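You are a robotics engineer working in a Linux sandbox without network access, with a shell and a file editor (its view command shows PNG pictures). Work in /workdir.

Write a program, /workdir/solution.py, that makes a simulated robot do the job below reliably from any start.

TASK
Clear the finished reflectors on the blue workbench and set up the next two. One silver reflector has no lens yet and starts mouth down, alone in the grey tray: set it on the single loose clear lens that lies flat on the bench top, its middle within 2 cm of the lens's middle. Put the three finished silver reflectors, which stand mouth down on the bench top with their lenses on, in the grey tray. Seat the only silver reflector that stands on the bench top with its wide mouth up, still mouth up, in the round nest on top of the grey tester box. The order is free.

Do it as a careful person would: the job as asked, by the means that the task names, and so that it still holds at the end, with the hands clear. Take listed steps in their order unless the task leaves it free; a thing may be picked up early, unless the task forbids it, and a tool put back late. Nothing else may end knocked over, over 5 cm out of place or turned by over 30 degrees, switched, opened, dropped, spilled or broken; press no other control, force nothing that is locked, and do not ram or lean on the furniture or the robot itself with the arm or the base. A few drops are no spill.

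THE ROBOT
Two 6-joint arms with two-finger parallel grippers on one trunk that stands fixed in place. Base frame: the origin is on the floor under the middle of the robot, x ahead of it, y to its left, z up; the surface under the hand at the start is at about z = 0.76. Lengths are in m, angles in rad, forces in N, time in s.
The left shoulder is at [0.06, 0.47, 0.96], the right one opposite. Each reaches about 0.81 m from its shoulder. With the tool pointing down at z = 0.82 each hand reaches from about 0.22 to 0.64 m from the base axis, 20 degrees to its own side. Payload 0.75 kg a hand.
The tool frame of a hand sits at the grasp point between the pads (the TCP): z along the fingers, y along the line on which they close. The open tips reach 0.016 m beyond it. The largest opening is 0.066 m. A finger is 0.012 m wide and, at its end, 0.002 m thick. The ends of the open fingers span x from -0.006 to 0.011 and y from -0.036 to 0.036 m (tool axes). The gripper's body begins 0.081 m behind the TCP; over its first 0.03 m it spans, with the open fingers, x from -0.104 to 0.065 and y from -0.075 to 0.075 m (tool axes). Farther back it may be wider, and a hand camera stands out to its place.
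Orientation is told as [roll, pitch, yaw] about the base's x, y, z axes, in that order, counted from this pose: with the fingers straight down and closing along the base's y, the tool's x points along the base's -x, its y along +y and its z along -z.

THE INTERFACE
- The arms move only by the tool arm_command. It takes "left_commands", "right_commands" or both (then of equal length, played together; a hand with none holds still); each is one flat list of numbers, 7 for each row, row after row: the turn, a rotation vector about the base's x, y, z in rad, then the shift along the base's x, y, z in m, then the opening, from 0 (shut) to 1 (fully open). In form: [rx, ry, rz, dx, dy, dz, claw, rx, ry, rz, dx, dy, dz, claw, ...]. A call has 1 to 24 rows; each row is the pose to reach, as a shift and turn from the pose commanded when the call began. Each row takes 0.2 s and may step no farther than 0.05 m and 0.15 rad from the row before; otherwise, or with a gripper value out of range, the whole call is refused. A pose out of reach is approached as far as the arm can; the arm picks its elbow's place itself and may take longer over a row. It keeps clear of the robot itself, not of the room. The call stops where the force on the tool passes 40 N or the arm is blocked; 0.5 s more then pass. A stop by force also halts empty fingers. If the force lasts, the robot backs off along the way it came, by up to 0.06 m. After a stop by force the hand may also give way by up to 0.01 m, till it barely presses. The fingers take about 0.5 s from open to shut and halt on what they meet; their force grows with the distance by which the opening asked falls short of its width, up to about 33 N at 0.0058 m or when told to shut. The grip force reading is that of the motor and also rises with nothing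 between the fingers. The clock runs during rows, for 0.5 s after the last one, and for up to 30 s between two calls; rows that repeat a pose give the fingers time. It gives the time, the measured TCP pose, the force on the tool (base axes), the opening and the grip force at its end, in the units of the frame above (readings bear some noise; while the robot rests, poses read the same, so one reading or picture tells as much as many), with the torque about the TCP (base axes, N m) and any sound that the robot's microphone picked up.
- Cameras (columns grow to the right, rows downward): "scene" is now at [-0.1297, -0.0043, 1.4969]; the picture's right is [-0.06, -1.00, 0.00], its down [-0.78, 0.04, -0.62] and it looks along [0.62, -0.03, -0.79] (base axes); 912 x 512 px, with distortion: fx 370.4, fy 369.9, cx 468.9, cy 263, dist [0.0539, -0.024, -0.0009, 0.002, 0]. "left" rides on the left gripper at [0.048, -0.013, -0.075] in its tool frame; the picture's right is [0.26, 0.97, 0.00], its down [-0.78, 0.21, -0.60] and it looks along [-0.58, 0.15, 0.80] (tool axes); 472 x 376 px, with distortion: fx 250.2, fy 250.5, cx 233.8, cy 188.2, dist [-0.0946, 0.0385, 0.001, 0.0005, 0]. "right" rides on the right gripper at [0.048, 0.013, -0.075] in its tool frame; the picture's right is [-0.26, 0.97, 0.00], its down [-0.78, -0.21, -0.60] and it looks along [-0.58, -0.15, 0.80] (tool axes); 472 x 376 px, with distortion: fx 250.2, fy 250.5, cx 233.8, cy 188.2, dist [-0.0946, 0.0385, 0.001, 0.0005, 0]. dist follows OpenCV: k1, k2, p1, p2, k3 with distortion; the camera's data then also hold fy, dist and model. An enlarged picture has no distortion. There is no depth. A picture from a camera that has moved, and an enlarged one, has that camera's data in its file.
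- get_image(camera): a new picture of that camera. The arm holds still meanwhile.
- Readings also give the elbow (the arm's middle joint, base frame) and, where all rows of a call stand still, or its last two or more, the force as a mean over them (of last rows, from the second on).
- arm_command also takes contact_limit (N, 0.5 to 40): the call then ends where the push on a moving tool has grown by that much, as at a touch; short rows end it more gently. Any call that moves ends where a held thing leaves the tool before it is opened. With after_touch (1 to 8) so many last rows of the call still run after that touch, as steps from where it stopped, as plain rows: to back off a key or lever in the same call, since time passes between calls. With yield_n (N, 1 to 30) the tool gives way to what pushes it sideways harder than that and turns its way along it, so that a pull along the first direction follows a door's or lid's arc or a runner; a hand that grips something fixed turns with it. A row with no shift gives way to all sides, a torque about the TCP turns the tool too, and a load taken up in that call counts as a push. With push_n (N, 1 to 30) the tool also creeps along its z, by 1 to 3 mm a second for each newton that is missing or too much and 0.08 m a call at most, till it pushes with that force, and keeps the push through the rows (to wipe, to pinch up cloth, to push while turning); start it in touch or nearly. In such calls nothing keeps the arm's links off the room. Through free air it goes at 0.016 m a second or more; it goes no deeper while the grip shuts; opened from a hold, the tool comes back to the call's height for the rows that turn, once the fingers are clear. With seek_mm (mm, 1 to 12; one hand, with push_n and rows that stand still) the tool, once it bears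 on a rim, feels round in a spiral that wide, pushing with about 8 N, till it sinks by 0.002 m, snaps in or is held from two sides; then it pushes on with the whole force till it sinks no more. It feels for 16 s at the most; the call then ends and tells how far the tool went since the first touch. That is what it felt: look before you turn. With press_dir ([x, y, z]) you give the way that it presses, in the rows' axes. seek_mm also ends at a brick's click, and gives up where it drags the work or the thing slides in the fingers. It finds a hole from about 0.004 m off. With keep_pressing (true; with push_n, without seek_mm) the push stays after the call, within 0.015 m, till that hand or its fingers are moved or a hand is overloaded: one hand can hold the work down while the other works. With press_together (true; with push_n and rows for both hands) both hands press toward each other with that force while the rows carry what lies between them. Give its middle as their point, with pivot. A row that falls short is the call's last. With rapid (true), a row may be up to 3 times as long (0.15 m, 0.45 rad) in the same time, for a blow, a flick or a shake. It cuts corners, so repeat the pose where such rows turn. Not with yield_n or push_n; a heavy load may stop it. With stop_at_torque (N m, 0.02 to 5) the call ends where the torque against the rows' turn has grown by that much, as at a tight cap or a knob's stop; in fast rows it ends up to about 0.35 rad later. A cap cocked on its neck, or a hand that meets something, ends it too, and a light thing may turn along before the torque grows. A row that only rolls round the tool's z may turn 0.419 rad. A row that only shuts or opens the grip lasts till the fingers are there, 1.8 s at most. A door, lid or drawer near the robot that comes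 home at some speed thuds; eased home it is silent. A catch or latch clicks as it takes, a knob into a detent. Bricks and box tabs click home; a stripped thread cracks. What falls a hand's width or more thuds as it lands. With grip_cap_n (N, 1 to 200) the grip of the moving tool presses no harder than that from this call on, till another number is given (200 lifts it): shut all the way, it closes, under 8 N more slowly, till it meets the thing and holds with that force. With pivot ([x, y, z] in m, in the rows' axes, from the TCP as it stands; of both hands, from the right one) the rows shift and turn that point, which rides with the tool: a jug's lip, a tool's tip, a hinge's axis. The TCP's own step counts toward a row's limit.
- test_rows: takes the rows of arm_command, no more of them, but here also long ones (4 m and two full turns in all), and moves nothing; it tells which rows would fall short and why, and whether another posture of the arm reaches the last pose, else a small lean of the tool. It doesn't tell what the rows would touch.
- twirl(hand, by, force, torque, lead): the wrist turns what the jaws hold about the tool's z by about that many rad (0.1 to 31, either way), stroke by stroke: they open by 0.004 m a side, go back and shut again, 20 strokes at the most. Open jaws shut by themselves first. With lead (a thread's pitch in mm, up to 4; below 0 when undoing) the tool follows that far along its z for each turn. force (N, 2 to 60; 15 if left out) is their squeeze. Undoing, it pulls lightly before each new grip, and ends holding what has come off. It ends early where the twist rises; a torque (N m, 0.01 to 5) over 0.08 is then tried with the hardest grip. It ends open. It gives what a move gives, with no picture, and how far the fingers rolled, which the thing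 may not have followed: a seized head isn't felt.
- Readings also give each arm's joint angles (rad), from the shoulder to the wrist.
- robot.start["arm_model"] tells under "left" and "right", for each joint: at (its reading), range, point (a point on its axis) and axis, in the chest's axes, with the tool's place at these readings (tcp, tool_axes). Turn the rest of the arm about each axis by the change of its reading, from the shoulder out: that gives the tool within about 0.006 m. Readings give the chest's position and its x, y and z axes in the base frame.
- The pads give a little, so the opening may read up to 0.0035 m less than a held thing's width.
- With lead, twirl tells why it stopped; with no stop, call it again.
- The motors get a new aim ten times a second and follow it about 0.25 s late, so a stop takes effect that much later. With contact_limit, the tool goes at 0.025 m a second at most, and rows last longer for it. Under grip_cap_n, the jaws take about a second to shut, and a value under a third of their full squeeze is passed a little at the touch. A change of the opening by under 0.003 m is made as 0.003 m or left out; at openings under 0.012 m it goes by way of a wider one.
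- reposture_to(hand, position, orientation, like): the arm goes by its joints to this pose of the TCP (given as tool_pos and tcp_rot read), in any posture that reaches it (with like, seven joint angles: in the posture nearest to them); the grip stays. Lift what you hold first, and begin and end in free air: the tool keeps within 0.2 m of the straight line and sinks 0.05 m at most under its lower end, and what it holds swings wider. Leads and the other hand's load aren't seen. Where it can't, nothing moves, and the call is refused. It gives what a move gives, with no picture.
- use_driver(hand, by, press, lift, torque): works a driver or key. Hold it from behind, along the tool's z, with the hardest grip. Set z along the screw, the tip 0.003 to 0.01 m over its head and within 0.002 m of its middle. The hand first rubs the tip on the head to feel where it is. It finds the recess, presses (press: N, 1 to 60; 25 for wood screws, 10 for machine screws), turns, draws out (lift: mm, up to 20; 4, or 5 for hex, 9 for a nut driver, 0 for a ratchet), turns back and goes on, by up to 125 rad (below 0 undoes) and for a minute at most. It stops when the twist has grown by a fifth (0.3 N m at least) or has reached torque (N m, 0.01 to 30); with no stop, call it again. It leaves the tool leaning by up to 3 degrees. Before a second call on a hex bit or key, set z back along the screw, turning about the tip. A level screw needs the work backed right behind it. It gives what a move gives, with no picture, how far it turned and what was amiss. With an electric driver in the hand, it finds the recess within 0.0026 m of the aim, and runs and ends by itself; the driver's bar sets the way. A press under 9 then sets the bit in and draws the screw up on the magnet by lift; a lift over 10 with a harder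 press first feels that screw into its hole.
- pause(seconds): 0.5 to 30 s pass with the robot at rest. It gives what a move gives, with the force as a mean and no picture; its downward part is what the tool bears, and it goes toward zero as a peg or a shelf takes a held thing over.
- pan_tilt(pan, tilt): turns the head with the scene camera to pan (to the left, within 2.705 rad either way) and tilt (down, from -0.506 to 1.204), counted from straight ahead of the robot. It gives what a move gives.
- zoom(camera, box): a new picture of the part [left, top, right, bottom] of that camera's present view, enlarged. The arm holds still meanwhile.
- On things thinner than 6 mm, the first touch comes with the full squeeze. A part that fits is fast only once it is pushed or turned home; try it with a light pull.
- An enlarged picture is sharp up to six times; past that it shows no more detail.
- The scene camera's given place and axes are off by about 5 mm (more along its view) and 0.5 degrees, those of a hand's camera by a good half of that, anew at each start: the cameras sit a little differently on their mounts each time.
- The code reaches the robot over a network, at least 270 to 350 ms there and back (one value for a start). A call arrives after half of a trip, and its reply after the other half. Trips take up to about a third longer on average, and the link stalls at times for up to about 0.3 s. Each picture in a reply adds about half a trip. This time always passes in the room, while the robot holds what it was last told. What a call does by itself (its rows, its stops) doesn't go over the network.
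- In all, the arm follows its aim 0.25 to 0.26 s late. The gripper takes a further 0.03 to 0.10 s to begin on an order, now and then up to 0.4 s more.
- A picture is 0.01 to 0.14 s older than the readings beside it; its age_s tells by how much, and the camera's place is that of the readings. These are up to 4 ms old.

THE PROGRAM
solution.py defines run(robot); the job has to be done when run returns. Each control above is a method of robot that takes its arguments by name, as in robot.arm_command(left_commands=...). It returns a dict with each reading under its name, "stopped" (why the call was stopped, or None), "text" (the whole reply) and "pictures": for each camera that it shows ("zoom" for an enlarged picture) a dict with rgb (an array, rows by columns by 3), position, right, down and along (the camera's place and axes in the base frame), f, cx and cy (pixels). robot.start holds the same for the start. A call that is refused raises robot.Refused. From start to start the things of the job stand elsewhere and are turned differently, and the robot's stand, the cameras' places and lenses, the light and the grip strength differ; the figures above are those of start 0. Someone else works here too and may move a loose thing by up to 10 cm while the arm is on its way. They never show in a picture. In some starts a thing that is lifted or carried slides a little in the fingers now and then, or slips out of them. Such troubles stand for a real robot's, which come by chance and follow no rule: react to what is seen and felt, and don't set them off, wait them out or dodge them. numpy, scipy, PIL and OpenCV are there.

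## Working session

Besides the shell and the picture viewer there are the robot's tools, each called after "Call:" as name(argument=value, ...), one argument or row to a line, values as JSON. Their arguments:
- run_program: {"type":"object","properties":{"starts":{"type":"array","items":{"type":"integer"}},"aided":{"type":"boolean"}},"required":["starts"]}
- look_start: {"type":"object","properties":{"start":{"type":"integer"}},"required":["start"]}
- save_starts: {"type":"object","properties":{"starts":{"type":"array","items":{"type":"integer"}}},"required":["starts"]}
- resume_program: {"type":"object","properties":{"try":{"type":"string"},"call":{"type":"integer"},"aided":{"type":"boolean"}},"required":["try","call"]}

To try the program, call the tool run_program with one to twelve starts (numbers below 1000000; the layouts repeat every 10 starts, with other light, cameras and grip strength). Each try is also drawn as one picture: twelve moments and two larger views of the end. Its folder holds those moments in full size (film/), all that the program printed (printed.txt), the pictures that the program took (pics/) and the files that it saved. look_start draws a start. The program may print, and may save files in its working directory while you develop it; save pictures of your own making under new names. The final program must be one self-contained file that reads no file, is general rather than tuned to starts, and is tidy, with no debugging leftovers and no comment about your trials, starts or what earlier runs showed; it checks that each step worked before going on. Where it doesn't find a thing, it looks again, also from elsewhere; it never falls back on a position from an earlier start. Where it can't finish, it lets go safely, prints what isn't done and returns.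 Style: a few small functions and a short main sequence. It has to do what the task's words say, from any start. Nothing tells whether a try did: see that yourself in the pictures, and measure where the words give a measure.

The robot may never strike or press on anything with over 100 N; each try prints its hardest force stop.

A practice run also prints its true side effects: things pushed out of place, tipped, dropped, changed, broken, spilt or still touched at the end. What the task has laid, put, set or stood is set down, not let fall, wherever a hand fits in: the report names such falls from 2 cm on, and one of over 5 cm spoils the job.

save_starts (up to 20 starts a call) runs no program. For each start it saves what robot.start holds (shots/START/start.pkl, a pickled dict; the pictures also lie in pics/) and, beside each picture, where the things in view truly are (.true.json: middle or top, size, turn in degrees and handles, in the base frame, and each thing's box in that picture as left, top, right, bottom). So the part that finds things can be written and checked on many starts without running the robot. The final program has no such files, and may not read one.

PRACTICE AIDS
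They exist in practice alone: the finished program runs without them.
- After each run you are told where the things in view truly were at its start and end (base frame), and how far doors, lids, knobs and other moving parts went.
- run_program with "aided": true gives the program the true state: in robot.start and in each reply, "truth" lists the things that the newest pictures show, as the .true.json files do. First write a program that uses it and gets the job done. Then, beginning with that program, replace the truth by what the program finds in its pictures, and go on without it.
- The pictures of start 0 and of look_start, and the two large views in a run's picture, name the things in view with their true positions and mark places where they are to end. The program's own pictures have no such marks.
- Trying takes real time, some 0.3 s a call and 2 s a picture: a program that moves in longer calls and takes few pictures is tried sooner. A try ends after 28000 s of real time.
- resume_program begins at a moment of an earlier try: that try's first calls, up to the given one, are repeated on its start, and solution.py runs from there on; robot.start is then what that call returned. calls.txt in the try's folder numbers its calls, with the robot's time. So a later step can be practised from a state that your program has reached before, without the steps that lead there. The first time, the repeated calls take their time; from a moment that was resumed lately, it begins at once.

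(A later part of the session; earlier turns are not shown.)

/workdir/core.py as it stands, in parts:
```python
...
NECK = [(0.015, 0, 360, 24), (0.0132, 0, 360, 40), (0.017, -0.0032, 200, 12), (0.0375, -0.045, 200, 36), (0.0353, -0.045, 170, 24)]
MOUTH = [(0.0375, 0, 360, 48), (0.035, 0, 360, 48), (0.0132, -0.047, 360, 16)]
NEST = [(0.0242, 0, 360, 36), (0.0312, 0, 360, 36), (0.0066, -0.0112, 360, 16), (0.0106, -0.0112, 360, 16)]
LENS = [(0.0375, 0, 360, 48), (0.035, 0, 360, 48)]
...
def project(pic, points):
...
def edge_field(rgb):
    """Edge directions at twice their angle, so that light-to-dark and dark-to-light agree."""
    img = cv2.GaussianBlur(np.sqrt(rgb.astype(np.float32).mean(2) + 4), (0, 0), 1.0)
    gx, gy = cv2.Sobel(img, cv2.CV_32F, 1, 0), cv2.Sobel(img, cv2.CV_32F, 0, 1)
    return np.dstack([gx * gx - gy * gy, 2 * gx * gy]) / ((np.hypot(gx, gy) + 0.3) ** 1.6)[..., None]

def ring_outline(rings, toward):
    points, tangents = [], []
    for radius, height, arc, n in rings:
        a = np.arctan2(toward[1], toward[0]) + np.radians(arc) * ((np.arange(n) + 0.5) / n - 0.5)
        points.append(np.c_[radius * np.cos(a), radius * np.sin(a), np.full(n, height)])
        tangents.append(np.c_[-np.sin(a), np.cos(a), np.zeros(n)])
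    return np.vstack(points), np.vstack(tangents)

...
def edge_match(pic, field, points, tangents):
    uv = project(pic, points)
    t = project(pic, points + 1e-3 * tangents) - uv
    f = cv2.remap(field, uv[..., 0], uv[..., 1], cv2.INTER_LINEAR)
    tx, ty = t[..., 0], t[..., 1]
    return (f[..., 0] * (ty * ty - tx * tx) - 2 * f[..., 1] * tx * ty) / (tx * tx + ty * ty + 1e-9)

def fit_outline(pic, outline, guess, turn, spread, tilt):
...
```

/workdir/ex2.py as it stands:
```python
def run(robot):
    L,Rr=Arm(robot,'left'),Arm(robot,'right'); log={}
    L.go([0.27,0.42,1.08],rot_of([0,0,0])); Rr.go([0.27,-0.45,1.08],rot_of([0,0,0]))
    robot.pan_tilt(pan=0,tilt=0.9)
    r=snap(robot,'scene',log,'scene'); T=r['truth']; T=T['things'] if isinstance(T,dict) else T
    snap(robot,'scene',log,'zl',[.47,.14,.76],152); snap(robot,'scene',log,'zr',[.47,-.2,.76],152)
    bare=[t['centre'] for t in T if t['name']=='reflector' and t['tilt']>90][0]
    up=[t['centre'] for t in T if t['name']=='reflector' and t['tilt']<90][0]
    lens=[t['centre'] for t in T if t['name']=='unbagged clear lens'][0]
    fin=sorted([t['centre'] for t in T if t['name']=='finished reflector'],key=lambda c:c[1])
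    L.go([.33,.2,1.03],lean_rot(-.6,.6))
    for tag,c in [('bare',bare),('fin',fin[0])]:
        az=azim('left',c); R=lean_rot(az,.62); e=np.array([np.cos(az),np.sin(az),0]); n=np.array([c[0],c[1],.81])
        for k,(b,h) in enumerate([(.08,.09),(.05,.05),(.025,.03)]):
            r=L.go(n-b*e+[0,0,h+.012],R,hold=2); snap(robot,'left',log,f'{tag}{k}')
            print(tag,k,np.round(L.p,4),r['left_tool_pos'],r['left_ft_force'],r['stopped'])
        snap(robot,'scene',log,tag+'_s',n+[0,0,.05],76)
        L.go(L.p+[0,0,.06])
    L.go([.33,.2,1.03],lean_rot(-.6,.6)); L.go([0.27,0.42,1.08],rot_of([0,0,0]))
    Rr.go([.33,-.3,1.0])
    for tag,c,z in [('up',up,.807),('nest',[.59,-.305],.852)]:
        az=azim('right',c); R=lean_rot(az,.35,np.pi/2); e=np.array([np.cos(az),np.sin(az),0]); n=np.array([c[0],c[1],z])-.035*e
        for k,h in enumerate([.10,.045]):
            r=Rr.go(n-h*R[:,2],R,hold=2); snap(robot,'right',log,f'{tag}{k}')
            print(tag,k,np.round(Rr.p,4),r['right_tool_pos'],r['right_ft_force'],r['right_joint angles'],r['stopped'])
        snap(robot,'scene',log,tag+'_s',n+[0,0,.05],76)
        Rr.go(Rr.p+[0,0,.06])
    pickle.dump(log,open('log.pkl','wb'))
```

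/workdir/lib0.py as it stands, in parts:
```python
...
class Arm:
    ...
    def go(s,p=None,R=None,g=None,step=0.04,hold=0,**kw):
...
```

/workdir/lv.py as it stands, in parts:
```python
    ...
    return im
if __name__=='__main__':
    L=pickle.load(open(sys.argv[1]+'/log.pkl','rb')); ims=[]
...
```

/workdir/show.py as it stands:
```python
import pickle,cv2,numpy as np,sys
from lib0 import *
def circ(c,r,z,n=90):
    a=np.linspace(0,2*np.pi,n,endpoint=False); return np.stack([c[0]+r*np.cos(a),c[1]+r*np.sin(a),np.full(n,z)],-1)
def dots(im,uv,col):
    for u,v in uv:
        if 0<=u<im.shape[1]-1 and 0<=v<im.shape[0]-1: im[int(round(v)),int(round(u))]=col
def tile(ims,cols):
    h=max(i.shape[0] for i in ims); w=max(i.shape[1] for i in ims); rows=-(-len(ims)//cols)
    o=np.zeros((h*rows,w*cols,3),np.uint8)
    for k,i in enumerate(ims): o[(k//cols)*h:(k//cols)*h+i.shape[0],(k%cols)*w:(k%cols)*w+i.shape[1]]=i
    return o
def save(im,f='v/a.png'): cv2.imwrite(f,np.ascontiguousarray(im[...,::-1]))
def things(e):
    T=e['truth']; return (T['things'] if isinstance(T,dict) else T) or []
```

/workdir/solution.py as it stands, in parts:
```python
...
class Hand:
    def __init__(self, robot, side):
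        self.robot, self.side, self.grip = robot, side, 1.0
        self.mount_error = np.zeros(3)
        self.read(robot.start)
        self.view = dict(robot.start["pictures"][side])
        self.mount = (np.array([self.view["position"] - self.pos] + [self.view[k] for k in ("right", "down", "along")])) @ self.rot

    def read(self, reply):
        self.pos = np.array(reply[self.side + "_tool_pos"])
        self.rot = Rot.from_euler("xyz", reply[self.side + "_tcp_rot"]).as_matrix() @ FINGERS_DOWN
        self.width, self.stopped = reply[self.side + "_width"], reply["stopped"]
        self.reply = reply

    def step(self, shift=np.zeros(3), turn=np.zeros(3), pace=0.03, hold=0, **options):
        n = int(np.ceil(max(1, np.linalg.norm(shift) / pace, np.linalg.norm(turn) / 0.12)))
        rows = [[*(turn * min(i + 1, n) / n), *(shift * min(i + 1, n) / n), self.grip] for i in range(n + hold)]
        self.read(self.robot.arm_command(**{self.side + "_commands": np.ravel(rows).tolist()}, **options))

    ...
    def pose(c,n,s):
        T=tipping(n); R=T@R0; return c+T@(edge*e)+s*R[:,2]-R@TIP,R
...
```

```bash
cd /workdir
cat > t4.py <<'EOF'
from show import *; from core import *
from scipy.optimize import minimize
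def box(L,W,n=14):
    P=[];T=[]
    t=np.linspace(-.85,.85,n)
    for s in(1,-1):
        P+=[np.c_[np.full(n,s*W/2),t*L/2,0*t],np.c_[t*W/2,np.full(n,s*L/2),0*t]]; T+=[np.tile([0,1,0],(n,1)),np.tile([1,0,0],(n,1))]
    return np.vstack(P),np.vstack(T)*1.
ims=[]
for s in (0,5,7):
    log=pickle.load(open(f'runs/004_start{s}/log.pkl','rb')); pic=log['zl']['pic']
    g=np.array([.578,.067,.811]); c,R,sc=fit_outline(pic,ring_outline(NECK,pic['position']-g),g,np.eye(3),.01,0.01)
    ray=c-pic['position']; c=pic['position']+ray*(.811-pic['position'][2])/ray[2]; print(np.round((c-g)*1e3,1),sc)
    gx=np.arange(.11,-.11,-.0005); gy=np.arange(.16,-.16,-.0005); X,Y=np.meshgrid(gx,gy,indexing='ij')
    P=np.stack([X,Y,0*X],-1)@Rot.from_euler('z',2,degrees=True).as_matrix().T+[.62,.07,.787]+(c-g)
    uv=project(pic,P); im=cv2.remap(pic['rgb'],uv[...,0],uv[...,1],cv2.INTER_CUBIC); gray=im.mean(2)
    a=gray[:,100:220].mean(1); b=gray[150:300].mean(0)
    from scipy.signal import find_peaks
    for prof,g_ in((a,gx),(b,gy)):
        d=np.gradient(prof); pk,_=find_peaks(abs(d),height=1.2); print([(float(round(g_[i]*1e3,1)),float(round(d[i],1))) for i in pk])
    ims.append(np.clip(im*1.6,0,255).astype(np.uint8))
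save(tile(ims[:2],2))
EOF
python3 t4.py
```

```text
[12.6  2.8  0. ] 1.1168166399002075
[(101.0, 3.2), (98.5, -7.5), (72.0, 1.4), (68.5, 3.2), (62.5, -1.5), (-90.5, 5.3), (-92.5, -9.3), (-99.0, -1.6)]
[(143.5, -1.3), (141.5, 8.9), (139.5, -11.2), (136.0, -1.4), (131.5, 1.7), (128.0, 2.0), (126.0, 1.7), (20.5, -1.7), (17.0, 1.2), (15.0, 1.9), (12.5, -2.6), (3.0, -1.2), (-12.5, 3.8), (-15.0, -3.7), (-17.0, -1.6), (-130.5, -2.3), (-133.0, -1.7), (-135.5, 1.7), (-138.0, 11.7), (-140.5, -15.8), (-142.5, 1.7)]
[-5.3 -3.   0. ] 1.1004345417022705
[(96.0, 6.4), (94.0, -9.4), (64.5, 3.8), (59.5, -1.6), (-89.5, 7.4), (-91.5, -11.5), (-96.5, -1.6)]
[(141.0, -1.3), (139.5, 10.7), (137.5, -12.2), (134.0, -1.7), (130.0, 1.7), (128.5, 1.5), (126.5, 2.0), (124.5, 1.6), (121.5, 1.3), (20.0, -1.7), (14.0, 1.7), (11.5, -2.5), (7.0, -1.3), (-0.5, -1.5), (-9.0, 1.7), (-12.5, 3.6), (-14.5, -3.7), (-128.5, -2.3), (-131.0, -1.8), (-133.5, 2.6), (-136.0, 14.9), (-138.0, -17.3), (-140.0, 1.8)]
[-10.6  -6.4   0. ] 1.1367930173873901
[(96.5, 6.7), (94.0, -11.0), (92.0, 1.4), (69.5, 1.6), (66.0, 3.3), (65.0, 3.3), (59.5, -2.4), (-88.0, -1.4), (-90.0, 8.5), (-92.0, -13.3), (-96.5, -1.6)]
[(142.0, -1.8), (140.0, 11.6), (138.0, -15.2), (134.5, -1.5), (131.5, 1.3), (129.5, 1.7), (127.0, 2.2), (124.0, 1.8), (121.5, 1.5), (19.5, -1.5), (16.0, 1.4), (14.5, 2.2), (12.5, -2.3), (3.0, -1.3), (-9.0, 1.5), (-13.0, 2.8), (-15.0, -4.1), (-16.5, 1.4), (-18.0, -1.8), (-128.0, -1.6), (-130.0, -1.9), (-132.0, -1.7), (-134.5, 2.0), (-137.5, 15.3), (-139.5, -21.7), (-141.5, 2.8)]
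```

View /workdir/v/a.png

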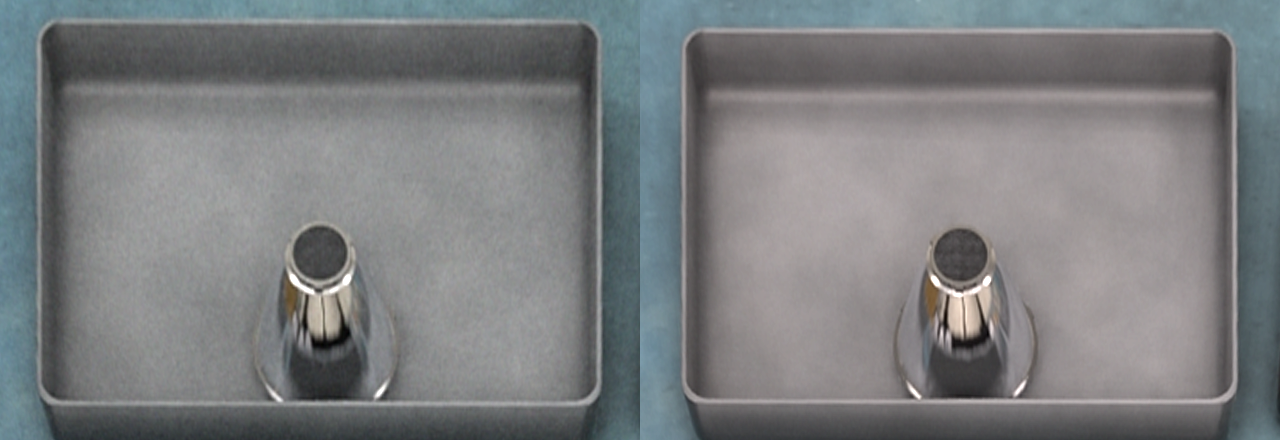

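```bash
cd /workdir; cat > t5.py <<'EOF'
from show import *; from core import *
import time,sys
from scipy.ndimage import maximum_filter
def scan(pic, outline, height, middle, step=0.003, count=8):
    field = cv2.GaussianBlur(edge_field(pic["rgb"]), (0, 0), 0.5 * step * pic["f"])
    xs, ys = middle[0] + np.arange(-0.25, 0.3, step), middle[1] + np.arange(-0.33, 0.33, step)
    grid = np.stack(np.meshgrid(xs, ys, [height], indexing="ij"), -1)[:, :, 0]
    score = np.array([edge_match(pic, field, row[:, None] + outline[0][::2], outline[1][::2]).mean(1) for row in grid])
    peaks = score == maximum_filter(score, int(0.04 / step))
    order = np.argsort(-score[peaks])[:count]
    return grid[peaks][order], score[peaks][order]
def disc(pic, place, r0, r1):
    r,a=np.meshgrid(np.linspace(r0,r1,24),np.linspace(0,2*np.pi,72,endpoint=False))
    uv=project(pic,place+np.stack([r*np.cos(a),r*np.sin(a),0*a],-1))
    return cv2.remap(pic['rgb'],uv[...,0],uv[...,1],cv2.INTER_LINEAR).astype(float)+1
def blue(c): return np.log((c[...,1]+c[...,2])/2/c[...,0])
if __name__=='__main__':
  res={}
  for s in range(10):
    log=pickle.load(open(f'runs/004_start{s}/log.pkl','rb')); T=things(log['scene'])+things(log['zl'])+things(log['zr'])
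    truth={'neck':[t['centre'] for t in T if 'reflector' in t['name'] and t['tilt']>90],'mouth':[t['centre'] for t in T if t['name']=='reflector' and t['tilt']<90],'lens':[t['centre'] for t in T if 'unbagged' in t['name']],'nest':[[.59,-.305]]}
    for name,rings,z,tile_,mid in [('neck',NECK,.81,'zl',(.47,.14)),('lens',LENS,.7625,'zl',(.47,.14)),('mouth',MOUTH,.807,'zr',(.47,-.2)),('nest',NEST,.817,'zr',(.47,-.2))]:
        pic=log[tile_]['pic']; t0=time.time(); mid=np.array([*mid,z])
        P,S=scan(pic,ring_outline(rings,pic['position']-mid),z,mid,count=7)
        bench=np.median(pic['rgb'].reshape(-1,3),0)+1.
        for p,s0 in zip(P,S):
            c,R,sc=fit_outline(pic,ring_outline(rings,pic['position']-p),p,np.eye(3),.002,0.005)
            ok=min(np.hypot(*(c[:2]-np.array(t[:2]))) for t in truth[name])<.024
            d=disc(pic,c,.002,.03); g=np.log(d.mean(-1))
            y=disc(pic,c-[0,0,.0112],0,.004).reshape(-1,3).mean(0)
            res.setdefault((name,ok),[]).append((s0,sc,np.median(blue(d))-blue(bench),np.median(g)-np.log(bench.mean()),np.median(abs(np.diff(g,axis=0))),np.log(y[0]/y[2]),c[0],c[1],blue(bench)))
  print(time.time()-t0)
  np.set_printoptions(precision=2,suppress=True,linewidth=150)
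  for k,v in sorted(res.items()):
    v=np.array(v); print(k,len(v),'min',v.min(0),'max',v.max(0))
    if not k[1]: print(v[np.argsort(-v[:,1])[:5]])
EOF
python3 t5.py
```

```text
0.9856994152069092
('lens', np.False_) 60 min [ 0.46  0.49 -0.26 -0.43  0.   -0.26  0.34 -0.16  0.16] max [ 1.69  1.86 -0.14  0.92  0.09  0.09  0.7   0.27  0.33]
[[ 1.63  1.86 -0.22 -0.03  0.01 -0.02  0.59 -0.14  0.25]
 [ 1.67  1.86 -0.22  0.    0.01  0.08  0.58 -0.16  0.16]
 [ 1.69  1.85 -0.23 -0.    0.01 -0.11  0.59 -0.15  0.33]
 [ 1.58  1.83 -0.22 -0.03  0.01 -0.03  0.68 -0.14  0.25]
 [ 1.62  1.82 -0.23 -0.07  0.01  0.06  0.58 -0.15  0.17]]
('lens', np.True_) 10 min [ 1.26  1.44 -0.09  0.03  0.01 -0.28  0.34  0.05  0.16] max [ 1.39  1.57 -0.03  0.14  0.01 -0.1   0.47  0.09  0.33]
('mouth', np.False_) 60 min [ 0.52  0.59 -0.32 -0.61  0.   -0.29  0.31 -0.42  0.17] max [ 1.32  1.52 -0.04  0.42  0.03  0.55  0.65  0.09  0.35]
[[ 1.32  1.52 -0.25 -0.02  0.01  0.08  0.54 -0.15  0.19]
 [ 1.3   1.51 -0.22 -0.07  0.01  0.02  0.56 -0.14  0.21]
 [ 1.24  1.45 -0.26 -0.02  0.01 -0.11  0.55 -0.14  0.35]
 [ 1.25  1.41 -0.24 -0.06  0.   -0.04  0.56 -0.15  0.27]
 [ 1.24  1.41 -0.24 -0.04  0.01 -0.08  0.55 -0.14  0.29]]
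('mouth', np.True_) 10 min [ 0.9   1.13 -0.28  0.4   0.1  -0.06  0.32 -0.27  0.17] max [ 1.54  1.85 -0.24  0.57  0.16  0.09  0.48 -0.23  0.35]
('neck', np.False_) 30 min [ 0.45  0.52 -0.24 -0.54  0.01 -0.24  0.27 -0.16  0.16] max [0.91 1.07 0.09 0.11 0.04 0.1  0.69 0.34 0.33]
[[ 0.91  1.07 -0.23 -0.46  0.03  0.09  0.67 -0.16  0.16]
 [ 0.89  1.04 -0.21 -0.48  0.04 -0.11  0.68 -0.15  0.33]
 [ 0.87  1.03 -0.22 -0.5   0.04 -0.02  0.68 -0.14  0.25]
 [ 0.85  1.03 -0.23 -0.49  0.04  0.03  0.69 -0.15  0.21]
 [ 0.87  1.03 -0.23 -0.54  0.04 -0.04  0.69 -0.16  0.27]]
('neck', np.True_) 40 min [ 0.85  1.05 -0.22 -0.19  0.02 -0.18  0.34  0.06  0.16] max [ 1.81  2.19  0.11 -0.01  0.04  0.1   0.59  0.27  0.33]
('nest', np.False_) 60 min [ 0.37  0.42 -0.34 -2.86  0.   -1.61  0.29 -0.52  0.17] max [0.75 0.84 0.62 0.86 0.13 1.53 0.63 0.09 0.35]
[[ 0.75  0.84 -0.07  0.04  0.01 -0.2   0.42  0.09  0.27]
 [ 0.66  0.78 -0.1   0.11  0.02 -0.17  0.31  0.06  0.25]
 [ 0.68  0.78 -0.04  0.01  0.01 -0.14  0.42  0.08  0.17]
 [ 0.69  0.76 -0.08  0.08  0.01 -0.09  0.41  0.07  0.19]
 [ 0.65  0.72 -0.24 -0.05  0.01 -0.03  0.54 -0.13  0.27]]
('nest', np.True_) 10 min [ 0.68  1.03 -0.32  0.12  0.02  1.35  0.58 -0.32  0.17] max [ 0.86  1.26 -0.29  0.21  0.02  1.67  0.6  -0.29  0.35]
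```

```bash
cd /workdir; cat > main.py <<'EOF'
"""Clears the finished reflectors into the tray and sets up the next two.

The head camera finds the things by their round edges. A hand camera then measures each reflector
against the fingers, which pinch its wall, because a grip round the cone squeezes it out.
"""
from collections import namedtuple

import cv2
import numpy as np
from scipy.ndimage import maximum_filter
from scipy.optimize import linear_sum_assignment
from scipy.spatial.transform import Rotation as Rot

# The robot.
UP = np.array([0.0, 0.0, 1.0])
FINGERS_DOWN = np.diag([-1.0, 1.0, -1.0])
SIDE = {"left": 1, "right": -1}
SHOULDER = np.array([0.06, 0.47, 0.96])
PARK = np.array([0.27, 0.40, 1.06])
WRIST_TO_TCP, WRIST_REACH, OPENING = 0.2, 0.594, 0.066
FINGER_TIP = np.array([0.0038, 0.0, 0.0153])
FINGER_CORNERS = np.array([[14.5, 12.8, -12], [9, 0, 15.3], [-1.3, 0, 15.3], [-5.5, 0, -12]]) / 1000

# The things. A ring is (radius, height over the thing's top, arc in view in degrees, samples).
BENCH, REFLECTOR_HEIGHT, LENS_HEIGHT = 0.76, 0.047, 0.003
TRAY_HALF, TRAY_HEIGHT, TRAY_FLOOR = np.array([0.094, 0.139]), 0.03, 0.004
NEST_HEIGHT, NEST_DEPTH = 0.057, 0.012
NECK_RINGS = [(0.015, 0, 360, 24), (0.0132, 0, 360, 40), (0.017, -0.0032, 200, 12),
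              (0.0375, -0.045, 200, 36), (0.0353, -0.045, 170, 24)]
MOUTH_RINGS = [(0.0375, 0, 360, 48), (0.035, 0, 360, 48), (0.0132, -0.047, 360, 16)]
NEST_RINGS = [(0.0242, 0, 360, 36), (0.0312, 0, 360, 36), (0.0066, -0.0112, 360, 16), (0.0106, -0.0112, 360, 16)]
LENS_RINGS = [(0.0375, 0, 360, 48), (0.035, 0, 360, 48)]

# How a wall is pinched: its place ahead of the axis, its slope, the jaws' gap on the way in, how deep
# the tips go, and how far they shift ahead meanwhile to keep the inner finger's back off the near edge.
Pinch = namedtuple("Pinch", "rings wall slope gap depth drift")
BY_NECK = Pinch(NECK_RINGS, 0.0125, np.radians(31), 0.013, 0.010, 0.18)
BY_MOUTH = Pinch(MOUTH_RINGS, -0.0353, np.radians(23.5), 0.022, 0.019, 0.0)


class Trouble(Exception):
    """A step did not work."""


# ---------------------------------------------------------------- geometry

def unit(v):
    return v / np.linalg.norm(v)


def apart(a, b):
    """Level distance between places."""
    return np.linalg.norm((np.asarray(a) - b)[..., :2], axis=-1)


def bearing(v):
    return np.arctan2(v[1], v[0])


def at_height(place, z):
    return np.array([place[0], place[1], z])


def yawed(angle):
    return Rot.from_euler("z", angle).as_matrix()


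def tipped(axis, source=UP):
    """The shortest turn that takes source to axis."""
    return Rot.align_vectors([axis], [source])[0].as_matrix()


def attitude(heading, lean):
    """Fingers pointing down and leaning toward the heading, and closing in that upright plane."""
    return Rot.from_euler("ZY", [heading, -lean]).as_matrix() @ FINGERS_DOWN @ yawed(np.pi / 2)


# ---------------------------------------------------------------- fitting outlines to pictures

def project(pic, points):
    d = np.asarray(points) - pic["position"]
    depth = np.maximum(d @ pic["along"], 1e-3)
    x, y = d @ pic["right"] / depth, d @ pic["down"] / depth
    return np.stack([pic["cx"] + pic["f"] * x, pic["cy"] + pic["f"] * y], -1).astype(np.float32)


def zoom_on(robot, camera, view, point, half_angle):
    """An enlarged picture round a point of the camera's present view."""
    size = np.array(view["rgb"].shape[1::-1])
    half = half_angle * view["f"] * size / size[0]
    middle = np.clip(project(view, point), half, size - half)
    box = np.r_[middle - half, middle + half].astype(int).tolist()
    return robot.zoom(camera=camera, box=box)["pictures"]["zoom"]


def ring_outline(rings, toward):
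    """Points and tangents of the rings' arcs that face the camera."""
    points, tangents = [], []
    for radius, height, arc, n in rings:
        a = bearing(toward) + np.radians(arc) * ((np.arange(n) + 0.5) / n - 0.5)
        points.append(np.c_[radius * np.cos(a), radius * np.sin(a), np.full(n, height)])
        tangents.append(np.c_[-np.sin(a), np.cos(a), np.zeros(n)])
    return np.vstack(points), np.vstack(tangents)


def line_outline(chains, n):
    """Points and tangents along chains of corners."""
    lines = [(a, b) for chain in chains for a, b in zip(chain, chain[1:])]
    return (np.vstack([np.linspace(a, b, n + 2)[1:-1] for a, b in lines]),
            np.vstack([np.tile(unit(b - a), (n, 1)) for a, b in lines]))


def edge_field(pic):
    """Edge directions at twice their angle, so that light-to-dark and dark-to-light count alike."""
    grey = cv2.GaussianBlur(np.sqrt(pic["rgb"].astype(np.float32).mean(2) + 4), (0, 0), 1.0)
    gx, gy = cv2.Sobel(grey, cv2.CV_32F, 1, 0), cv2.Sobel(grey, cv2.CV_32F, 0, 1)
    return np.dstack([gx * gx - gy * gy, 2 * gx * gy]) / ((np.hypot(gx, gy) + 0.3) ** 1.6)[..., None]


def edge_match(pic, field, points, tangents):
    """How well the picture's edges run along each of the points."""
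    uv = project(pic, points)
    tx, ty = np.moveaxis(project(pic, points + 1e-3 * tangents) - uv, -1, 0)
    f = cv2.remap(field, uv[..., 0], uv[..., 1], cv2.INTER_LINEAR)
    return (f[..., 0] * (ty * ty - tx * tx) - 2 * f[..., 1] * tx * ty) / (tx * tx + ty * ty + 1e-9)


def fit_outline(pic, outline, place, turn, spread, wobble):
    """Searches round a guessed pose. Gives place, turn and the share of the outline that lies on edges."""
    rng = np.random.default_rng(0)
    ray = unit(place - pic["position"])
    across = unit(np.cross(ray, UP))
    basis = np.array([across, np.cross(ray, across), ray])
    pixel = np.linalg.norm(place - pic["position"]) / pic["f"]
    prior = np.r_[spread, spread, min(spread, 0.008), wobble] + 1e-9
    field = edge_field(pic)
    tries = rng.standard_normal((4000, 6)) * prior * [1, 1, 0.6, 0.6, 0.6, 0.6]
    for step in 0.0022 * 0.72 ** np.arange(11):
        places, turns = place + tries[:, :3] @ basis, Rot.from_rotvec(tries[:, 3:]).as_matrix() @ turn
        points, tangents = (part @ turns.transpose(0, 2, 1) for part in outline)
        soft = cv2.GaussianBlur(field, (0, 0), max(0.7, 0.8 * step / pixel))
        match = edge_match(pic, soft, points + places[:, None], tangents)
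        best = np.argsort(-match.mean(1) * (1 - 0.01 * ((tries / prior) ** 2).sum(1)))[:40]
        noise = rng.standard_normal((800, 6)) * step * np.r_[0.7, 0.7, 2, 250 * prior[3:]]
        tries = np.vstack([tries[best], np.repeat(tries[best], 20, 0) + noise])
    return places[best[:8]].mean(0), turns[best[0]], np.clip(match[best[0]] / 0.8, 0, 1).mean()


def scan_outline(pic, field, outline, height, step, count):
    """The places at that height where the outline matches best, as (match, place)."""
    ahead = pic["along"] + (pic["right"] * (pic["rgb"].shape[1] / 2 - pic["cx"])) / pic["f"]
    middle = pic["position"][1] + ahead[1] / ahead[2] * (height - pic["position"][2])
    xs, ys = np.arange(0.24, 0.8, step), middle + np.arange(-0.36, 0.36, step)
    grid = np.stack(np.meshgrid(xs, ys, [height], indexing="ij"), -1)[:, :, 0]
    soft = cv2.GaussianBlur(field, (0, 0), 0.5 * step * pic["f"])
    match = np.array([edge_match(pic, soft, row[:, None] + outline[0][::2], outline[1][::2]).mean(1) for row in grid])
    peaks = match == maximum_filter(match, int(0.04 / step))
    return sorted(zip(match[peaks], grid[peaks]), key=lambda peak: -peak[0])[:count]


# ---------------------------------------------------------------- the head camera

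def onto_height(pic, place, z):
    ray = place - pic["position"]
    return pic["position"] + ray * (z - pic["position"][2]) / ray[2]


def disc(pic, place, radius):
    """The colours of a level disc, by angle and radius."""
    r, a = np.meshgrid(np.linspace(0.1, 1, 24) * radius, np.linspace(0, 2 * np.pi, 72))
    uv = project(pic, place + np.stack([r * np.cos(a), r * np.sin(a), 0 * a], -1))
    return cv2.remap(pic["rgb"], uv[..., 0], uv[..., 1], cv2.INTER_LINEAR) + 1.0


def blueness(colours):
    return np.median(np.log((colours[..., 1] + colours[..., 2]) / 2 / colours[..., 0]))


def find_rings(pic, rings, height, least, count=8):
    """The tops of the level things with these rings at that height, the clearest first."""
    found = []
    rough = ring_outline(rings, -pic["along"])
    for _, guess in scan_outline(pic, edge_field(pic), rough, height, 0.003, count):
        outline = ring_outline(rings, pic["position"] - guess)
        place, _, share = fit_outline(pic, outline, guess, np.eye(3), 0.002, [0.005, 0.005, 0])
        if share > least:
            found.append(onto_height(pic, place, height))
    return found


def find_necks(pic):
    """Reflectors that stand mouth down."""
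    necks = []
    for place in find_rings(pic, NECK_RINGS, BENCH + 0.05, 0.55, 10):
        outline = ring_outline(NECK_RINGS[:2], UP)
        has_neck = fit_outline(pic, outline, place, np.eye(3), 0.0005, [0, 0, 0])[2] > 0.6
        if has_neck and all(apart(place, other) > 0.05 for other in necks):
            necks.append(place)
    return necks


def find_lens(pic, necks):
    """The clear lens that shows the blue bench through it and has no reflector on it."""
    bench = blueness(pic["rgb"] + 1.0)
    return next((place for place in find_rings(pic, LENS_RINGS, BENCH + LENS_HEIGHT, 0.6, 10)
                 if blueness(disc(pic, place, 0.03)) > bench - 0.13
                 and all(apart(place, neck) > 0.02 for neck in necks)), None)


def find_mouth(pic, height):
    """The mouth-up reflector, told from the lenses by the facets inside it."""
    return next((place for place in find_rings(pic, MOUTH_RINGS, height, 0.5)
                 if np.median(abs(np.diff(np.log(disc(pic, place, 0.03).mean(2)), axis=0))) > 0.06), None)


def find_nest(pic):
    """The ring with the yellow lamp in it."""
    for place in find_rings(pic, NEST_RINGS, BENCH + NEST_HEIGHT, 0.55):
        red, _, blue = disc(pic, place - 0.0112 * UP, 0.004).mean((0, 1))
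        if red > 2 * blue:
            return place
    return None


def find_tray(pic):
    """The middle of the tray's rim and its axes."""
    corners = np.c_[TRAY_HALF * [[1, 1], [1, -1], [-1, -1], [-1, 1], [1, 1]], np.zeros(5)]
    outline, field, height = line_outline([corners], 24), edge_field(pic), BENCH + TRAY_HEIGHT
    guesses = [(*scan_outline(pic, field, [part @ turn.T for part in outline], height, 0.008, 1)[0], turn)
               for turn in map(yawed, np.radians(np.arange(-90, 90, 6)))]
    _, guess, turn = max(guesses, key=lambda g: g[0])
    place, turn, share = fit_outline(pic, outline, guess, turn, 0.008, [0, 0, 0.04])
    return (onto_height(pic, place, height), turn) if share > 0.6 else None


class Head:
    def __init__(self, robot):
        self.robot = robot
        self.turn(0.0)

    def turn(self, pan):
        self.robot.pan_tilt(pan=pan, tilt=0.9)
        self.view = self.robot.get_image(camera="scene")["pictures"]["scene"]

    def picture(self, y):
        """An enlarged picture of the bench from front to back, round that y."""
        return zoom_on(self.robot, "scene", self.view, [0.47, y, BENCH], 0.41)

    def search(self, finder, y, what):
        """What the finder sees round y; else it looks to both sides of that, with the head turned."""
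        for shift in (0.0, -0.15, 0.15, 0.0):
            found = finder(self.picture(y + shift))
            if found is not None:
                return found
            self.turn(0.3 if shift < 0 else -0.3 if shift == 0 else 0.0)
        raise Trouble(f"cannot find {what}")


# ---------------------------------------------------------------- a hand

class Hand:
    def __init__(self, robot, side):
        self.robot, self.side, self.grip = robot, side, 1.0
        self.mirror = np.array([1, SIDE[side], 1])
        self.shoulder = SHOULDER * self.mirror
        self.read(robot.start)
        self.aim = self.rot
        self.view = robot.start["pictures"][side]
        self.mount = np.array([self.view["position"] - self.pos, *self.axes(self.view)]) @ self.rot
        self.mount_error = np.zeros(3)
        self.sightings = []

    @staticmethod
    def axes(pic):
        return np.array([pic["right"], pic["down"], pic["along"]])

    def read(self, reply):
        self.pos = np.array(reply[self.side + "_tool_pos"])
        self.rot = Rot.from_euler("xyz", reply[self.side + "_tcp_rot"]).as_matrix() @ FINGERS_DOWN
        self.width = reply[self.side + "_width"]

    def step(self, shift, turn=np.zeros(3), pace=0.03, hold=0, **options):
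        n = int(np.ceil(max(1, np.linalg.norm(shift) / pace, np.linalg.norm(turn) / 0.12)))
        shares = np.minimum(np.arange(1, n + hold + 1) / n, 1)[:24]
        rows = [[*(turn * share), *(shift * share), self.grip] for share in shares]
        reply = self.robot.arm_command(**{self.side + "_commands": np.ravel(rows).tolist()}, **options)
        self.read(reply)
        if reply["stopped"]:
            raise Trouble(f"the {self.side} arm was stopped: {reply['stopped']}")

    def move(self, pos, rot=None, within=0.02, tries=5):
        """Goes to a pose; each further try adds what the soft joints have left over."""
        self.aim = self.aim if rot is None else rot
        for _ in range(tries):
            self.step(pos - self.pos, Rot.from_matrix(self.aim @ self.rot.T).as_rotvec())
            if np.linalg.norm(pos - self.pos) < within:
                break

    def creep(self, pos, stride=0.007, within=0.0015):
        """Keeps to a straight line by short, corrected steps."""
        n = int(np.ceil(np.linalg.norm(pos - self.pos) / stride))
        for point in np.linspace(self.pos, pos, n + 1)[1:-1]:
            self.move(point, tries=1)
        self.move(pos, within=within, tries=3)

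    def jaws(self, width):
        self.grip = width / OPENING
        self.step(np.zeros(3), hold=2, grip_cap_n=20)

    def holds(self):
        return self.grip == 0 and self.width > 0.0015

    def overreach(self, pos, rot):
        return np.linalg.norm(pos - WRIST_TO_TCP * rot[:, 2] - self.shoulder) - WRIST_REACH

    def park(self):
        """Goes up, then out of the head camera's view."""
        if self.pos[2] < 0.96:
            self.move(self.pos + (0.98 - self.pos[2]) * (UP - 0.6 * self.rot[:, 2] * [1, 1, 0] / 0.5))
        self.move(PARK * self.mirror, attitude(0, 0))

    def picture(self, point, half_angle=0.5):
        offset, right, down, along = self.mount @ self.rot.T
        view = dict(self.view, position=self.pos + offset, right=right, down=down, along=along)
        pic = zoom_on(self.robot, self.side, view, point, half_angle)
        self.rot = Rot.from_matrix(self.axes(pic).T @ self.mount[1:]).as_matrix()
        self.pos = pic["position"] - self.rot @ self.mount[0]
        return dict(pic, position=pic["position"] - self.rot @ self.mount_error)

    def calibrate(self):
        """Measures where the camera really sits, from the open fingers seen against several backgrounds."""
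        fits = []
        for lean in (0.3, 0.6, 0.9):
            self.move(np.array([0.33, 0.2, 1.05]) * self.mirror, attitude(0, lean) @ yawed(-np.pi / 2))
            finger = FINGER_CORNERS + [0, self.width / 2, 0]
            pic = self.picture(self.pos + self.rot @ FINGER_TIP, 0.56)
            outline = line_outline([finger, finger * [1, -1, 1]], 14)
            place, _, share = fit_outline(pic, outline, self.pos, self.rot, 0.004, [0, 0, 0])
            fits.append((place - self.pos) @ self.rot)
        self.mount_error = np.median(fits, 0)

    def measure(self, rings, top, axis, spread, tilt, least):
        """The top and the axis of a thing near the guess, as the hand's camera sees them."""
        pic = self.picture(top + min(ring[1] for ring in rings) * axis / 3)
        outline = ring_outline(rings, pic["position"] - top)
        top, turn, share = fit_outline(pic, outline, top, tipped(axis), spread, [tilt, tilt, 0])
        if share < least:
            raise Trouble(f"the {self.side} hand does not see the thing where it should be")
        return top, turn[:, 2]

    def own_frame(self, place):
        """A place seen by the head and the true vertical there, in terms of this arm's readings."""
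        if not self.sightings:
            return place, UP
        _, offset, axis = min(reversed(self.sightings), key=lambda s: apart(s[0], place))
        return place + offset, axis

    def inspect(self, rings, place, pose_for):
        """Looks at a thing that the head has found, from pose_for(top, axis), and notes the difference."""
        top, axis = self.own_frame(place)
        pos, rot = pose_for(top, axis)
        self.move(pos + 0.07 * UP - 0.03 * rot[:, 2], rot)
        self.move(pos)
        top, axis = self.measure(rings, top, axis, 0.014, 0.07, 0.6)
        self.sightings.append((place, top - place, axis))
        return top, axis


# ---------------------------------------------------------------- picking up and setting down

def pinch_pose(pinch, top, axis, heading, depth):
    """The tool's pose with the finger tips that deep astride the reflector's wall."""
    rot = tipped(axis) @ attitude(heading, pinch.slope)
    edge = top + tipped(axis) @ yawed(heading) @ [pinch.wall, 0, 0]
    return edge + rot @ ([0, pinch.drift * max(depth, 0), depth] - FINGER_TIP), rot


def pick_heading(hand, pinch, top):
    """Keeps the wrist toward the trunk, away from what stands at the bench's ends, as far as the reach allows."""
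    for heading in np.linspace(bearing(top), bearing(top - hand.shoulder), 5):
        if hand.overreach(*pinch_pose(pinch, top, UP, heading, pinch.depth)) < -0.04:
            break
    return heading


def pick(hand, pinch, place):
    """Pinches the reflector that the head saw at that place. Gives its top and axis in the tool's frame."""
    heading = pick_heading(hand, pinch, place)
    hand.grip = 0.6
    top, axis = hand.inspect(pinch.rings, place, lambda t, a: pinch_pose(pinch, t, a, heading, -0.06))
    hand.grip = pinch.gap / OPENING
    for depth in (-0.022, -0.008):
        hand.move(*pinch_pose(pinch, top, axis, heading, depth), within=0.002)
        top, axis = hand.measure(pinch.rings, top, axis, 0.004, 0.02, 0.45)
    hand.creep(pinch_pose(pinch, top, axis, heading, 0.0)[0], 0.005)
    hand.creep(pinch_pose(pinch, top, axis, heading, pinch.depth)[0], 0.005)
    hand.jaws(0)
    held = (top - hand.pos) @ hand.rot, axis @ hand.rot
    hand.creep(hand.pos + 0.014 * UP, within=0.004)
    return check_hold(hand, pinch, held)


def check_hold(hand, pinch, held):
    """Measures anew how the reflector sits in the fingers."""
    if not hand.holds():
        raise Trouble("the fingers are empty")
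    top, axis = hand.measure(pinch.rings, hand.pos + hand.rot @ held[0], hand.rot @ held[1], 0.005, 0.08, 0.35)
    return (top - hand.pos) @ hand.rot, axis @ hand.rot


def holding_pose(hand, pinch, held, top, axis):
    """The tool's pose that stands the held reflector there, tipped a little where the reach needs it."""
    for extra in np.radians(np.arange(0, 13)):
        heading = bearing(top - hand.shoulder)
        rot = attitude(heading, pinch.slope)
        rot = tipped(axis @ np.eye(3), rot @ held[1]) @ rot
        rot = Rot.from_rotvec(yawed(heading) @ [0, -extra, 0]).as_matrix() @ rot
        pos = top - rot @ held[0]
        if hand.overreach(pos + 0.04 * UP, rot) < 0:
            return pos, rot
    raise Trouble("the place is out of reach")


def way_round(start, goal, obstacles):
    """The point to pass on the shortest way that keeps clear of the obstacles, or None if there is none."""
    grid = np.mgrid[-0.1:0.101:0.02, -0.1:0.101:0.02, 0:1].reshape(3, -1).T
    for via in sorted((start + goal) / 2 + grid, key=lambda p: apart(p, start) + apart(p, goal) + 0.1 * apart(p, (start + goal) / 2)):
        way = np.vstack([np.linspace(start, via, 20), np.linspace(via, goal, 20)])
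        if abs(via[1]) <= max(abs(start[1]), abs(goal[1])) and all(apart(way, o).min() > 0.072 for o in obstacles):
            return via
    return None


def carry(hand, pinch, held, start, goal, height, obstacles):
    """Carries the reflector over the goal with its bottom at that height, or over the obstacles if it must."""
    via = way_round(start, goal, obstacles)
    if via is None:
        via, height = (start + goal) / 2, max(height, BENCH + 0.066)
    z = height + REFLECTOR_HEIGHT
    lifted = hand.own_frame(at_height(start, z))[0] - hand.aim @ held[0]
    hand.creep(at_height(hand.pos, lifted[2]), 0.012, 0.004)
    pos, rot = holding_pose(hand, pinch, held, *hand.own_frame(at_height(goal, z)))
    halfway = Rot.from_matrix([hand.aim, rot]).mean().as_matrix()
    hand.move(hand.own_frame(at_height(via, z))[0] - halfway @ held[0], halfway)
    hand.move(pos, rot, within=0.005)
    return check_hold(hand, pinch, held)


def set_down(hand, pinch, held, goal):
    """Lowers the reflector till its bottom bears at the goal, and lets go."""
    pos, rot = holding_pose(hand, pinch, held, *hand.own_frame(goal + REFLECTOR_HEIGHT * UP))
    hand.move(at_height(pos, hand.pos[2]), rot, within=0.002)
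    hand.creep(pos + 0.004 * UP, within=0.002)
    if not hand.holds():
        raise Trouble("the fingers are empty")
    for _ in range(3):
        hand.step(-0.003 * UP)
    let_go(hand, pinch)


def let_go(hand, pinch):
    hand.jaws(pinch.gap)
    hand.creep(hand.pos - hand.aim @ [0, pinch.drift, 1] * (pinch.depth + 0.012), within=0.005)
    hand.move(hand.pos - 0.04 * hand.aim[:, 2])


def transfer(hand, pinch, place, goal, height, obstacles, look_again=lambda: None):
    """Moves one reflector and parks the hand. Gives the goal, which may have been moved meanwhile."""
    try:
        held = pick(hand, pinch, place)
        held = carry(hand, pinch, held, place, goal, height, obstacles)
        moved = look_again()
        if moved is not None and apart(moved, goal) > 0.005:
            held, goal = carry(hand, pinch, held, goal, moved, height, obstacles), moved
        set_down(hand, pinch, held, goal)
    except Trouble as trouble:
        print(f"Trying again: {trouble}.")
        if hand.holds():
            hand.step(-(hand.pos[2] - BENCH - 0.05) * UP, contact_limit=10)
        let_go(hand, pinch)
    hand.park()
    return goal


# ---------------------------------------------------------------- the job

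def in_tray(tray, place):
    return (abs((place - tray[0]) @ tray[1])[:2] < TRAY_HALF - 0.025).all()


def tray_spot(hand, tray, necks, count):
    """Packs that many more reflectors as near to the arm as they fit; gives the farthest of their spots."""
    grid = np.mgrid[-1:1:19j, -1:1:37j, 0:1].reshape(3, -1).T * np.r_[TRAY_HALF - 0.051, 0]
    spots, spot = at_height(tray[0], BENCH + TRAY_FLOOR) + grid @ tray[1].T, None
    for neck in necks:
        spots = spots[apart(spots, neck) > 0.082]
    while count and len(spots):
        spot = spots[np.argmin(apart(spots, hand.shoulder))]
        spots, count = spots[apart(spots, spot) > 0.084], count - 1
    return spot


def survey(pic):
    tray, necks = find_tray(pic), find_necks(pic)
    return (tray, necks, find_lens(pic, necks)) if tray and len(necks) == 4 else None


def clear_bench(head, hand):
    """Sets the bare reflector on the lens and the finished ones in the tray."""
    known = lens = None
    for _ in range(12):
        tray, necks, loose = head.search(survey, 0.14, "the tray and four standing reflectors")
        if known is None:
            necks.sort(key=lambda neck: apart(neck, tray[0]))
        else:
            necks = [necks[i] for i in linear_sum_assignment(np.sqrt(apart(np.array(known)[:, None], necks)))[1]]
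        known, lens = list(necks), lens if loose is None else loose
        if lens is None:
            lens = head.search(lambda pic: find_lens(pic, necks), 0.1, "the loose lens")
        waiting = [i for i in (1, 2, 3) if not in_tray(tray, necks[i])]
        if apart(necks[0], lens) > 0.008:
            lens = transfer(hand, BY_NECK, necks[0], lens, BENCH + 0.043, necks[1:],
                            lambda: find_lens(head.picture(0.14), necks[1:]))
            known[0] = lens
        elif waiting:
            i = min(waiting, key=lambda k: apart(necks[k], tray[0]))
            others = necks[:i] + necks[i + 1:]
            spot = tray_spot(hand, tray, others, len(waiting))
            known[i] = transfer(hand, BY_NECK, necks[i] , spot, BENCH + 0.043, others)
        else:
            return
    raise Trouble("too many tries")


def seat_in_nest(head, hand):
    """Seats the mouth-up reflector in the tester's nest."""
    nest = head.search(find_nest, -0.2, "the tester's nest")
    floor = nest - NEST_DEPTH * UP
    heading = bearing(nest - hand.shoulder)
    for _ in range(5):
        pic = head.picture(-0.2)
        seated = find_mouth(pic, floor[2] + REFLECTOR_HEIGHT)
        if seated is not None and apart(seated, nest) < 0.008:
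            return
        hand.grip = 1.0
        hand.inspect(NEST_RINGS, nest, lambda t, a: pinch_pose(BY_MOUTH, t + 0.035 * UP, a, heading, -0.005))
        hand.park()
        place = head.search(lambda pic: find_mouth(pic, BENCH + REFLECTOR_HEIGHT), -0.2, "the mouth-up reflector")
        transfer(hand, BY_MOUTH, place, floor, nest[2] + 0.012, [])
    raise Trouble("too many tries")


def run(robot):
    left, right = Hand(robot, "left"), Hand(robot, "right")
    for hand in (left, right):
        hand.calibrate()
        hand.park()
    head = Head(robot)
    for job, hand in ((clear_bench, left), (seat_in_nest, right)):
        try:
            job(head, hand)
        except Trouble as trouble:
            print(f"Not done: {job.__doc__} ({trouble})")
EOF
cat > dbg.py <<'EOF'


# ======== DEV HOOKS
import pickle, sys, traceback
LOG, TXT = [], []
def _mm(v): return ' '.join('%.1f' % x for x in np.asarray(v, float).ravel() * 1e3)
def _say(*a): TXT.append(' '.join(str(x) for x in a))
_print = print
def print(*a):
    _print(*a); _say('!!', *a)
_fit = fit_outline
def fit_outline(pic, outline, place, turn, spread, wobble):
    r = _fit(pic, outline, place, turn, spread, wobble)
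    if pic['rgb'].shape[1] < 600:
        LOG.append(dict(pic=pic, pts=r[0] + outline[0] @ r[1].T, score=r[2], guess=place, turn=turn, spread=spread, wobble=wobble, n=len(outline[0])))
        _say('   fit#%d' % (len(LOG) - 1), 'share %.2f' % r[2], 'd', _mm(r[0] - place), 'axis', np.round(np.degrees(r[1][:2, 2]), 1))
    return r
def _wrap(obj, name, show):
    f = getattr(obj, name) if not isinstance(obj, dict) else obj[name]
    def g(*a, **k):
        r = f(*a, **k); _say(name, show(r, *a, **k)); return r
    obj.__setitem__(name, g) if isinstance(obj, dict) else setattr(obj, name, g)
_G = globals(); _N = [0]; SCENES = []
def _held(r, hand, pinch, *a, **k):
    T = tipped(r[1], -np.array([0, 0, 1.])); e = r[0] + T @ np.array([0, pinch.wall, 0]) - FINGER_TIP
    return 'edge %s axis %s w %.1f' % (_mm(e), np.round(np.degrees([np.arctan2(r[1][0], -r[1][2]), np.arctan2(r[1][1], -r[1][2]) - pinch.slope]), 1), hand.width * 1e3)
_wrap(_G, 'check_hold', _held)
_wrap(Hand, 'calibrate', lambda r, h: _mm(h.mount_error))
_wrap(Hand, 'inspect', lambda r, h, rings, place, *a: 'at %s offset %s' % (_mm(place), _mm(r[0] - place)))
_wrap(Hand, 'creep', lambda r, h, pos, *a, **k: 'call %d at %s err %s w %.1f f %s' % (_N[0], _mm(h.pos), _mm(pos - h.pos), h.width * 1e3, h.force))
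_wrap(Hand, 'jaws', lambda r, h, w: 'call %d at %s w %.1f f %s' % (_N[0], _mm(h.pos), h.width * 1e3, h.force))
_wrap(_G, 'survey', lambda r, pic: None if r is None else 'tray %s yaw %.1f necks %s lens %s' % (_mm(r[0][0][:2]), np.degrees(bearing(r[0][1][:, 0])), [_mm(n[:2]) for n in r[1]], None if r[2] is None else _mm(r[2][:2])))
_wrap(_G, 'find_mouth', lambda r, pic, h: '%.3f %s' % (h, None if r is None else _mm(r)))
_wrap(_G, 'transfer', lambda r, hand, pinch, place, *a, **k: 'call %d %s -> %s' % (_N[0], _mm(place), _mm(r)))
_wrap(Head, 'picture', lambda r, *a: (SCENES.append(r), 'scene#%d call %d' % (len(SCENES) - 1, _N[0]))[1])
_read = Hand.read
def _rd(self, reply):
    _read(self, reply); self.force = reply[self.side + '_ft_force']
    extra = [l for l in reply['text'].split('\n') if not l.startswith(('t:', 'left_', 'right_', 'chest', 'head', 'left joints', 'right joints'))]
    if extra: _say('   TEXT call', _N[0], extra)
    STEPS.append((_N[0], self.side, reply['t'], self.pos, self.width, self.force, reply[self.side + '_joint angles']))
STEPS = []; Hand.read = _rd
class _Count:
    def __init__(s, r): s._r = r
    def __getattr__(s, k):
        v = getattr(s._r, k)
        if k in ('start', 'Refused'): return v
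        def g(*a, **kw):
            _N[0] += 1; return v(*a, **kw)
        return g
_run = run
def run(robot):
    try: _run(_Count(robot))
    finally:
        open('dbg.txt', 'w').write('\n'.join(TXT) + '\n'); pickle.dump(LOG, open('log.pkl', 'wb')); pickle.dump((SCENES, STEPS), open('scenes.pkl', 'wb'))
EOF
cat > t6.py <<'EOF'
import pickle,time,numpy as np, main as M
from show import things
f=M.fit_outline; S=[]
def g(pic,outline,*a):
    r=f(pic,outline,*a); S.append((len(outline[0]),round(float(r[2]),2))); return r
M.fit_outline=g
for s in range(0,10):
    log=pickle.load(open(f'runs/004_start{s}/log.pkl','rb')); t=time.time(); S.clear()
    r=M.survey(log['zl']['pic']); t1=time.time()-t
    m=M.find_mouth(log['zr']['pic'],.807); n=M.find_nest(log['zr']['pic'])
    print(s,round(t1,1),np.round(r[0][0][:2],3),round(np.degrees(M.bearing(r[0][1][:,0])),1),len(r[1]),np.round(r[2][:2],3),np.round(m[:2],3),np.round(n[:2],3))
    if s in(0,5):
        for k in dict.fromkeys(k for k,_ in S): print('   ',k,[v for a,v in S if a==k])
EOF
python3 t6.py; cat main.py dbg.py > solution.py
```

```text
0 4.4 [0.631 0.072] 1.9 4 [0.425 0.055] [ 0.417 -0.265] [ 0.603 -0.304]
    96 [0.98, 1.0, 1.0, 0.99, 0.78, 0.81, 0.73, 0.57, 0.51, 0.43, 0.33]
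    136 [0.98, 1.0, 0.92, 0.85, 0.71, 0.65, 0.48, 0.46, 0.48, 0.34]
    64 [0.96, 1.0, 0.98, 0.96, 0.5, 0.43]
    112 [0.88, 0.92, 0.89, 0.66, 0.7, 0.74, 0.5, 0.44]
    104 [0.94, 0.47, 0.56, 0.48, 0.51, 0.57, 0.41, 0.44]
1 4.6 [0.59  0.075] 1.7 4 [0.465 0.093] [ 0.423 -0.239] [ 0.586 -0.295]
2 4.5 [0.591 0.07 ] 2.4 4 [0.339 0.066] [ 0.46  -0.273] [ 0.596 -0.3  ]
3 4.6 [0.597 0.059] 2.0 4 [0.433 0.055] [ 0.422 -0.245] [ 0.599 -0.316]
4 4.6 [0.621 0.071] 1.8 4 [0.442 0.065] [ 0.363 -0.245] [ 0.59  -0.301]
5 4.8 [0.612 0.066] 2.0 4 [0.46  0.083] [ 0.38  -0.274] [ 0.584 -0.304]
    96 [0.98, 1.0, 0.99, 0.78, 0.9, 0.78, 0.73, 0.66, 0.61, 0.41, 0.29]
    136 [0.96, 0.98, 0.86, 0.86, 0.7, 0.59, 0.62, 0.44, 0.5, 0.46]
    64 [0.97, 1.0, 0.94, 0.94, 0.49, 0.29, 0.39]
    112 [0.95, 0.79, 0.79, 0.75, 0.53, 0.66, 0.48, 0.54]
    104 [0.54, 0.86, 0.46, 0.47, 0.61, 0.53, 0.51, 0.56]Traceback (most recent call last):
  File "/workdir/t6.py", line 11, in <module>
    print(s,round(t1,1),np.round(r[0][0][:2],3),round(np.degrees(M.bearing(r[0][1][:,0])),1),len(r[1]),np.round(r[2][:2],3),np.round(m[:2],3),np.round(n[:2],3))
                                 ~^^^
TypeError: 'NoneType' object is not subscriptable
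```

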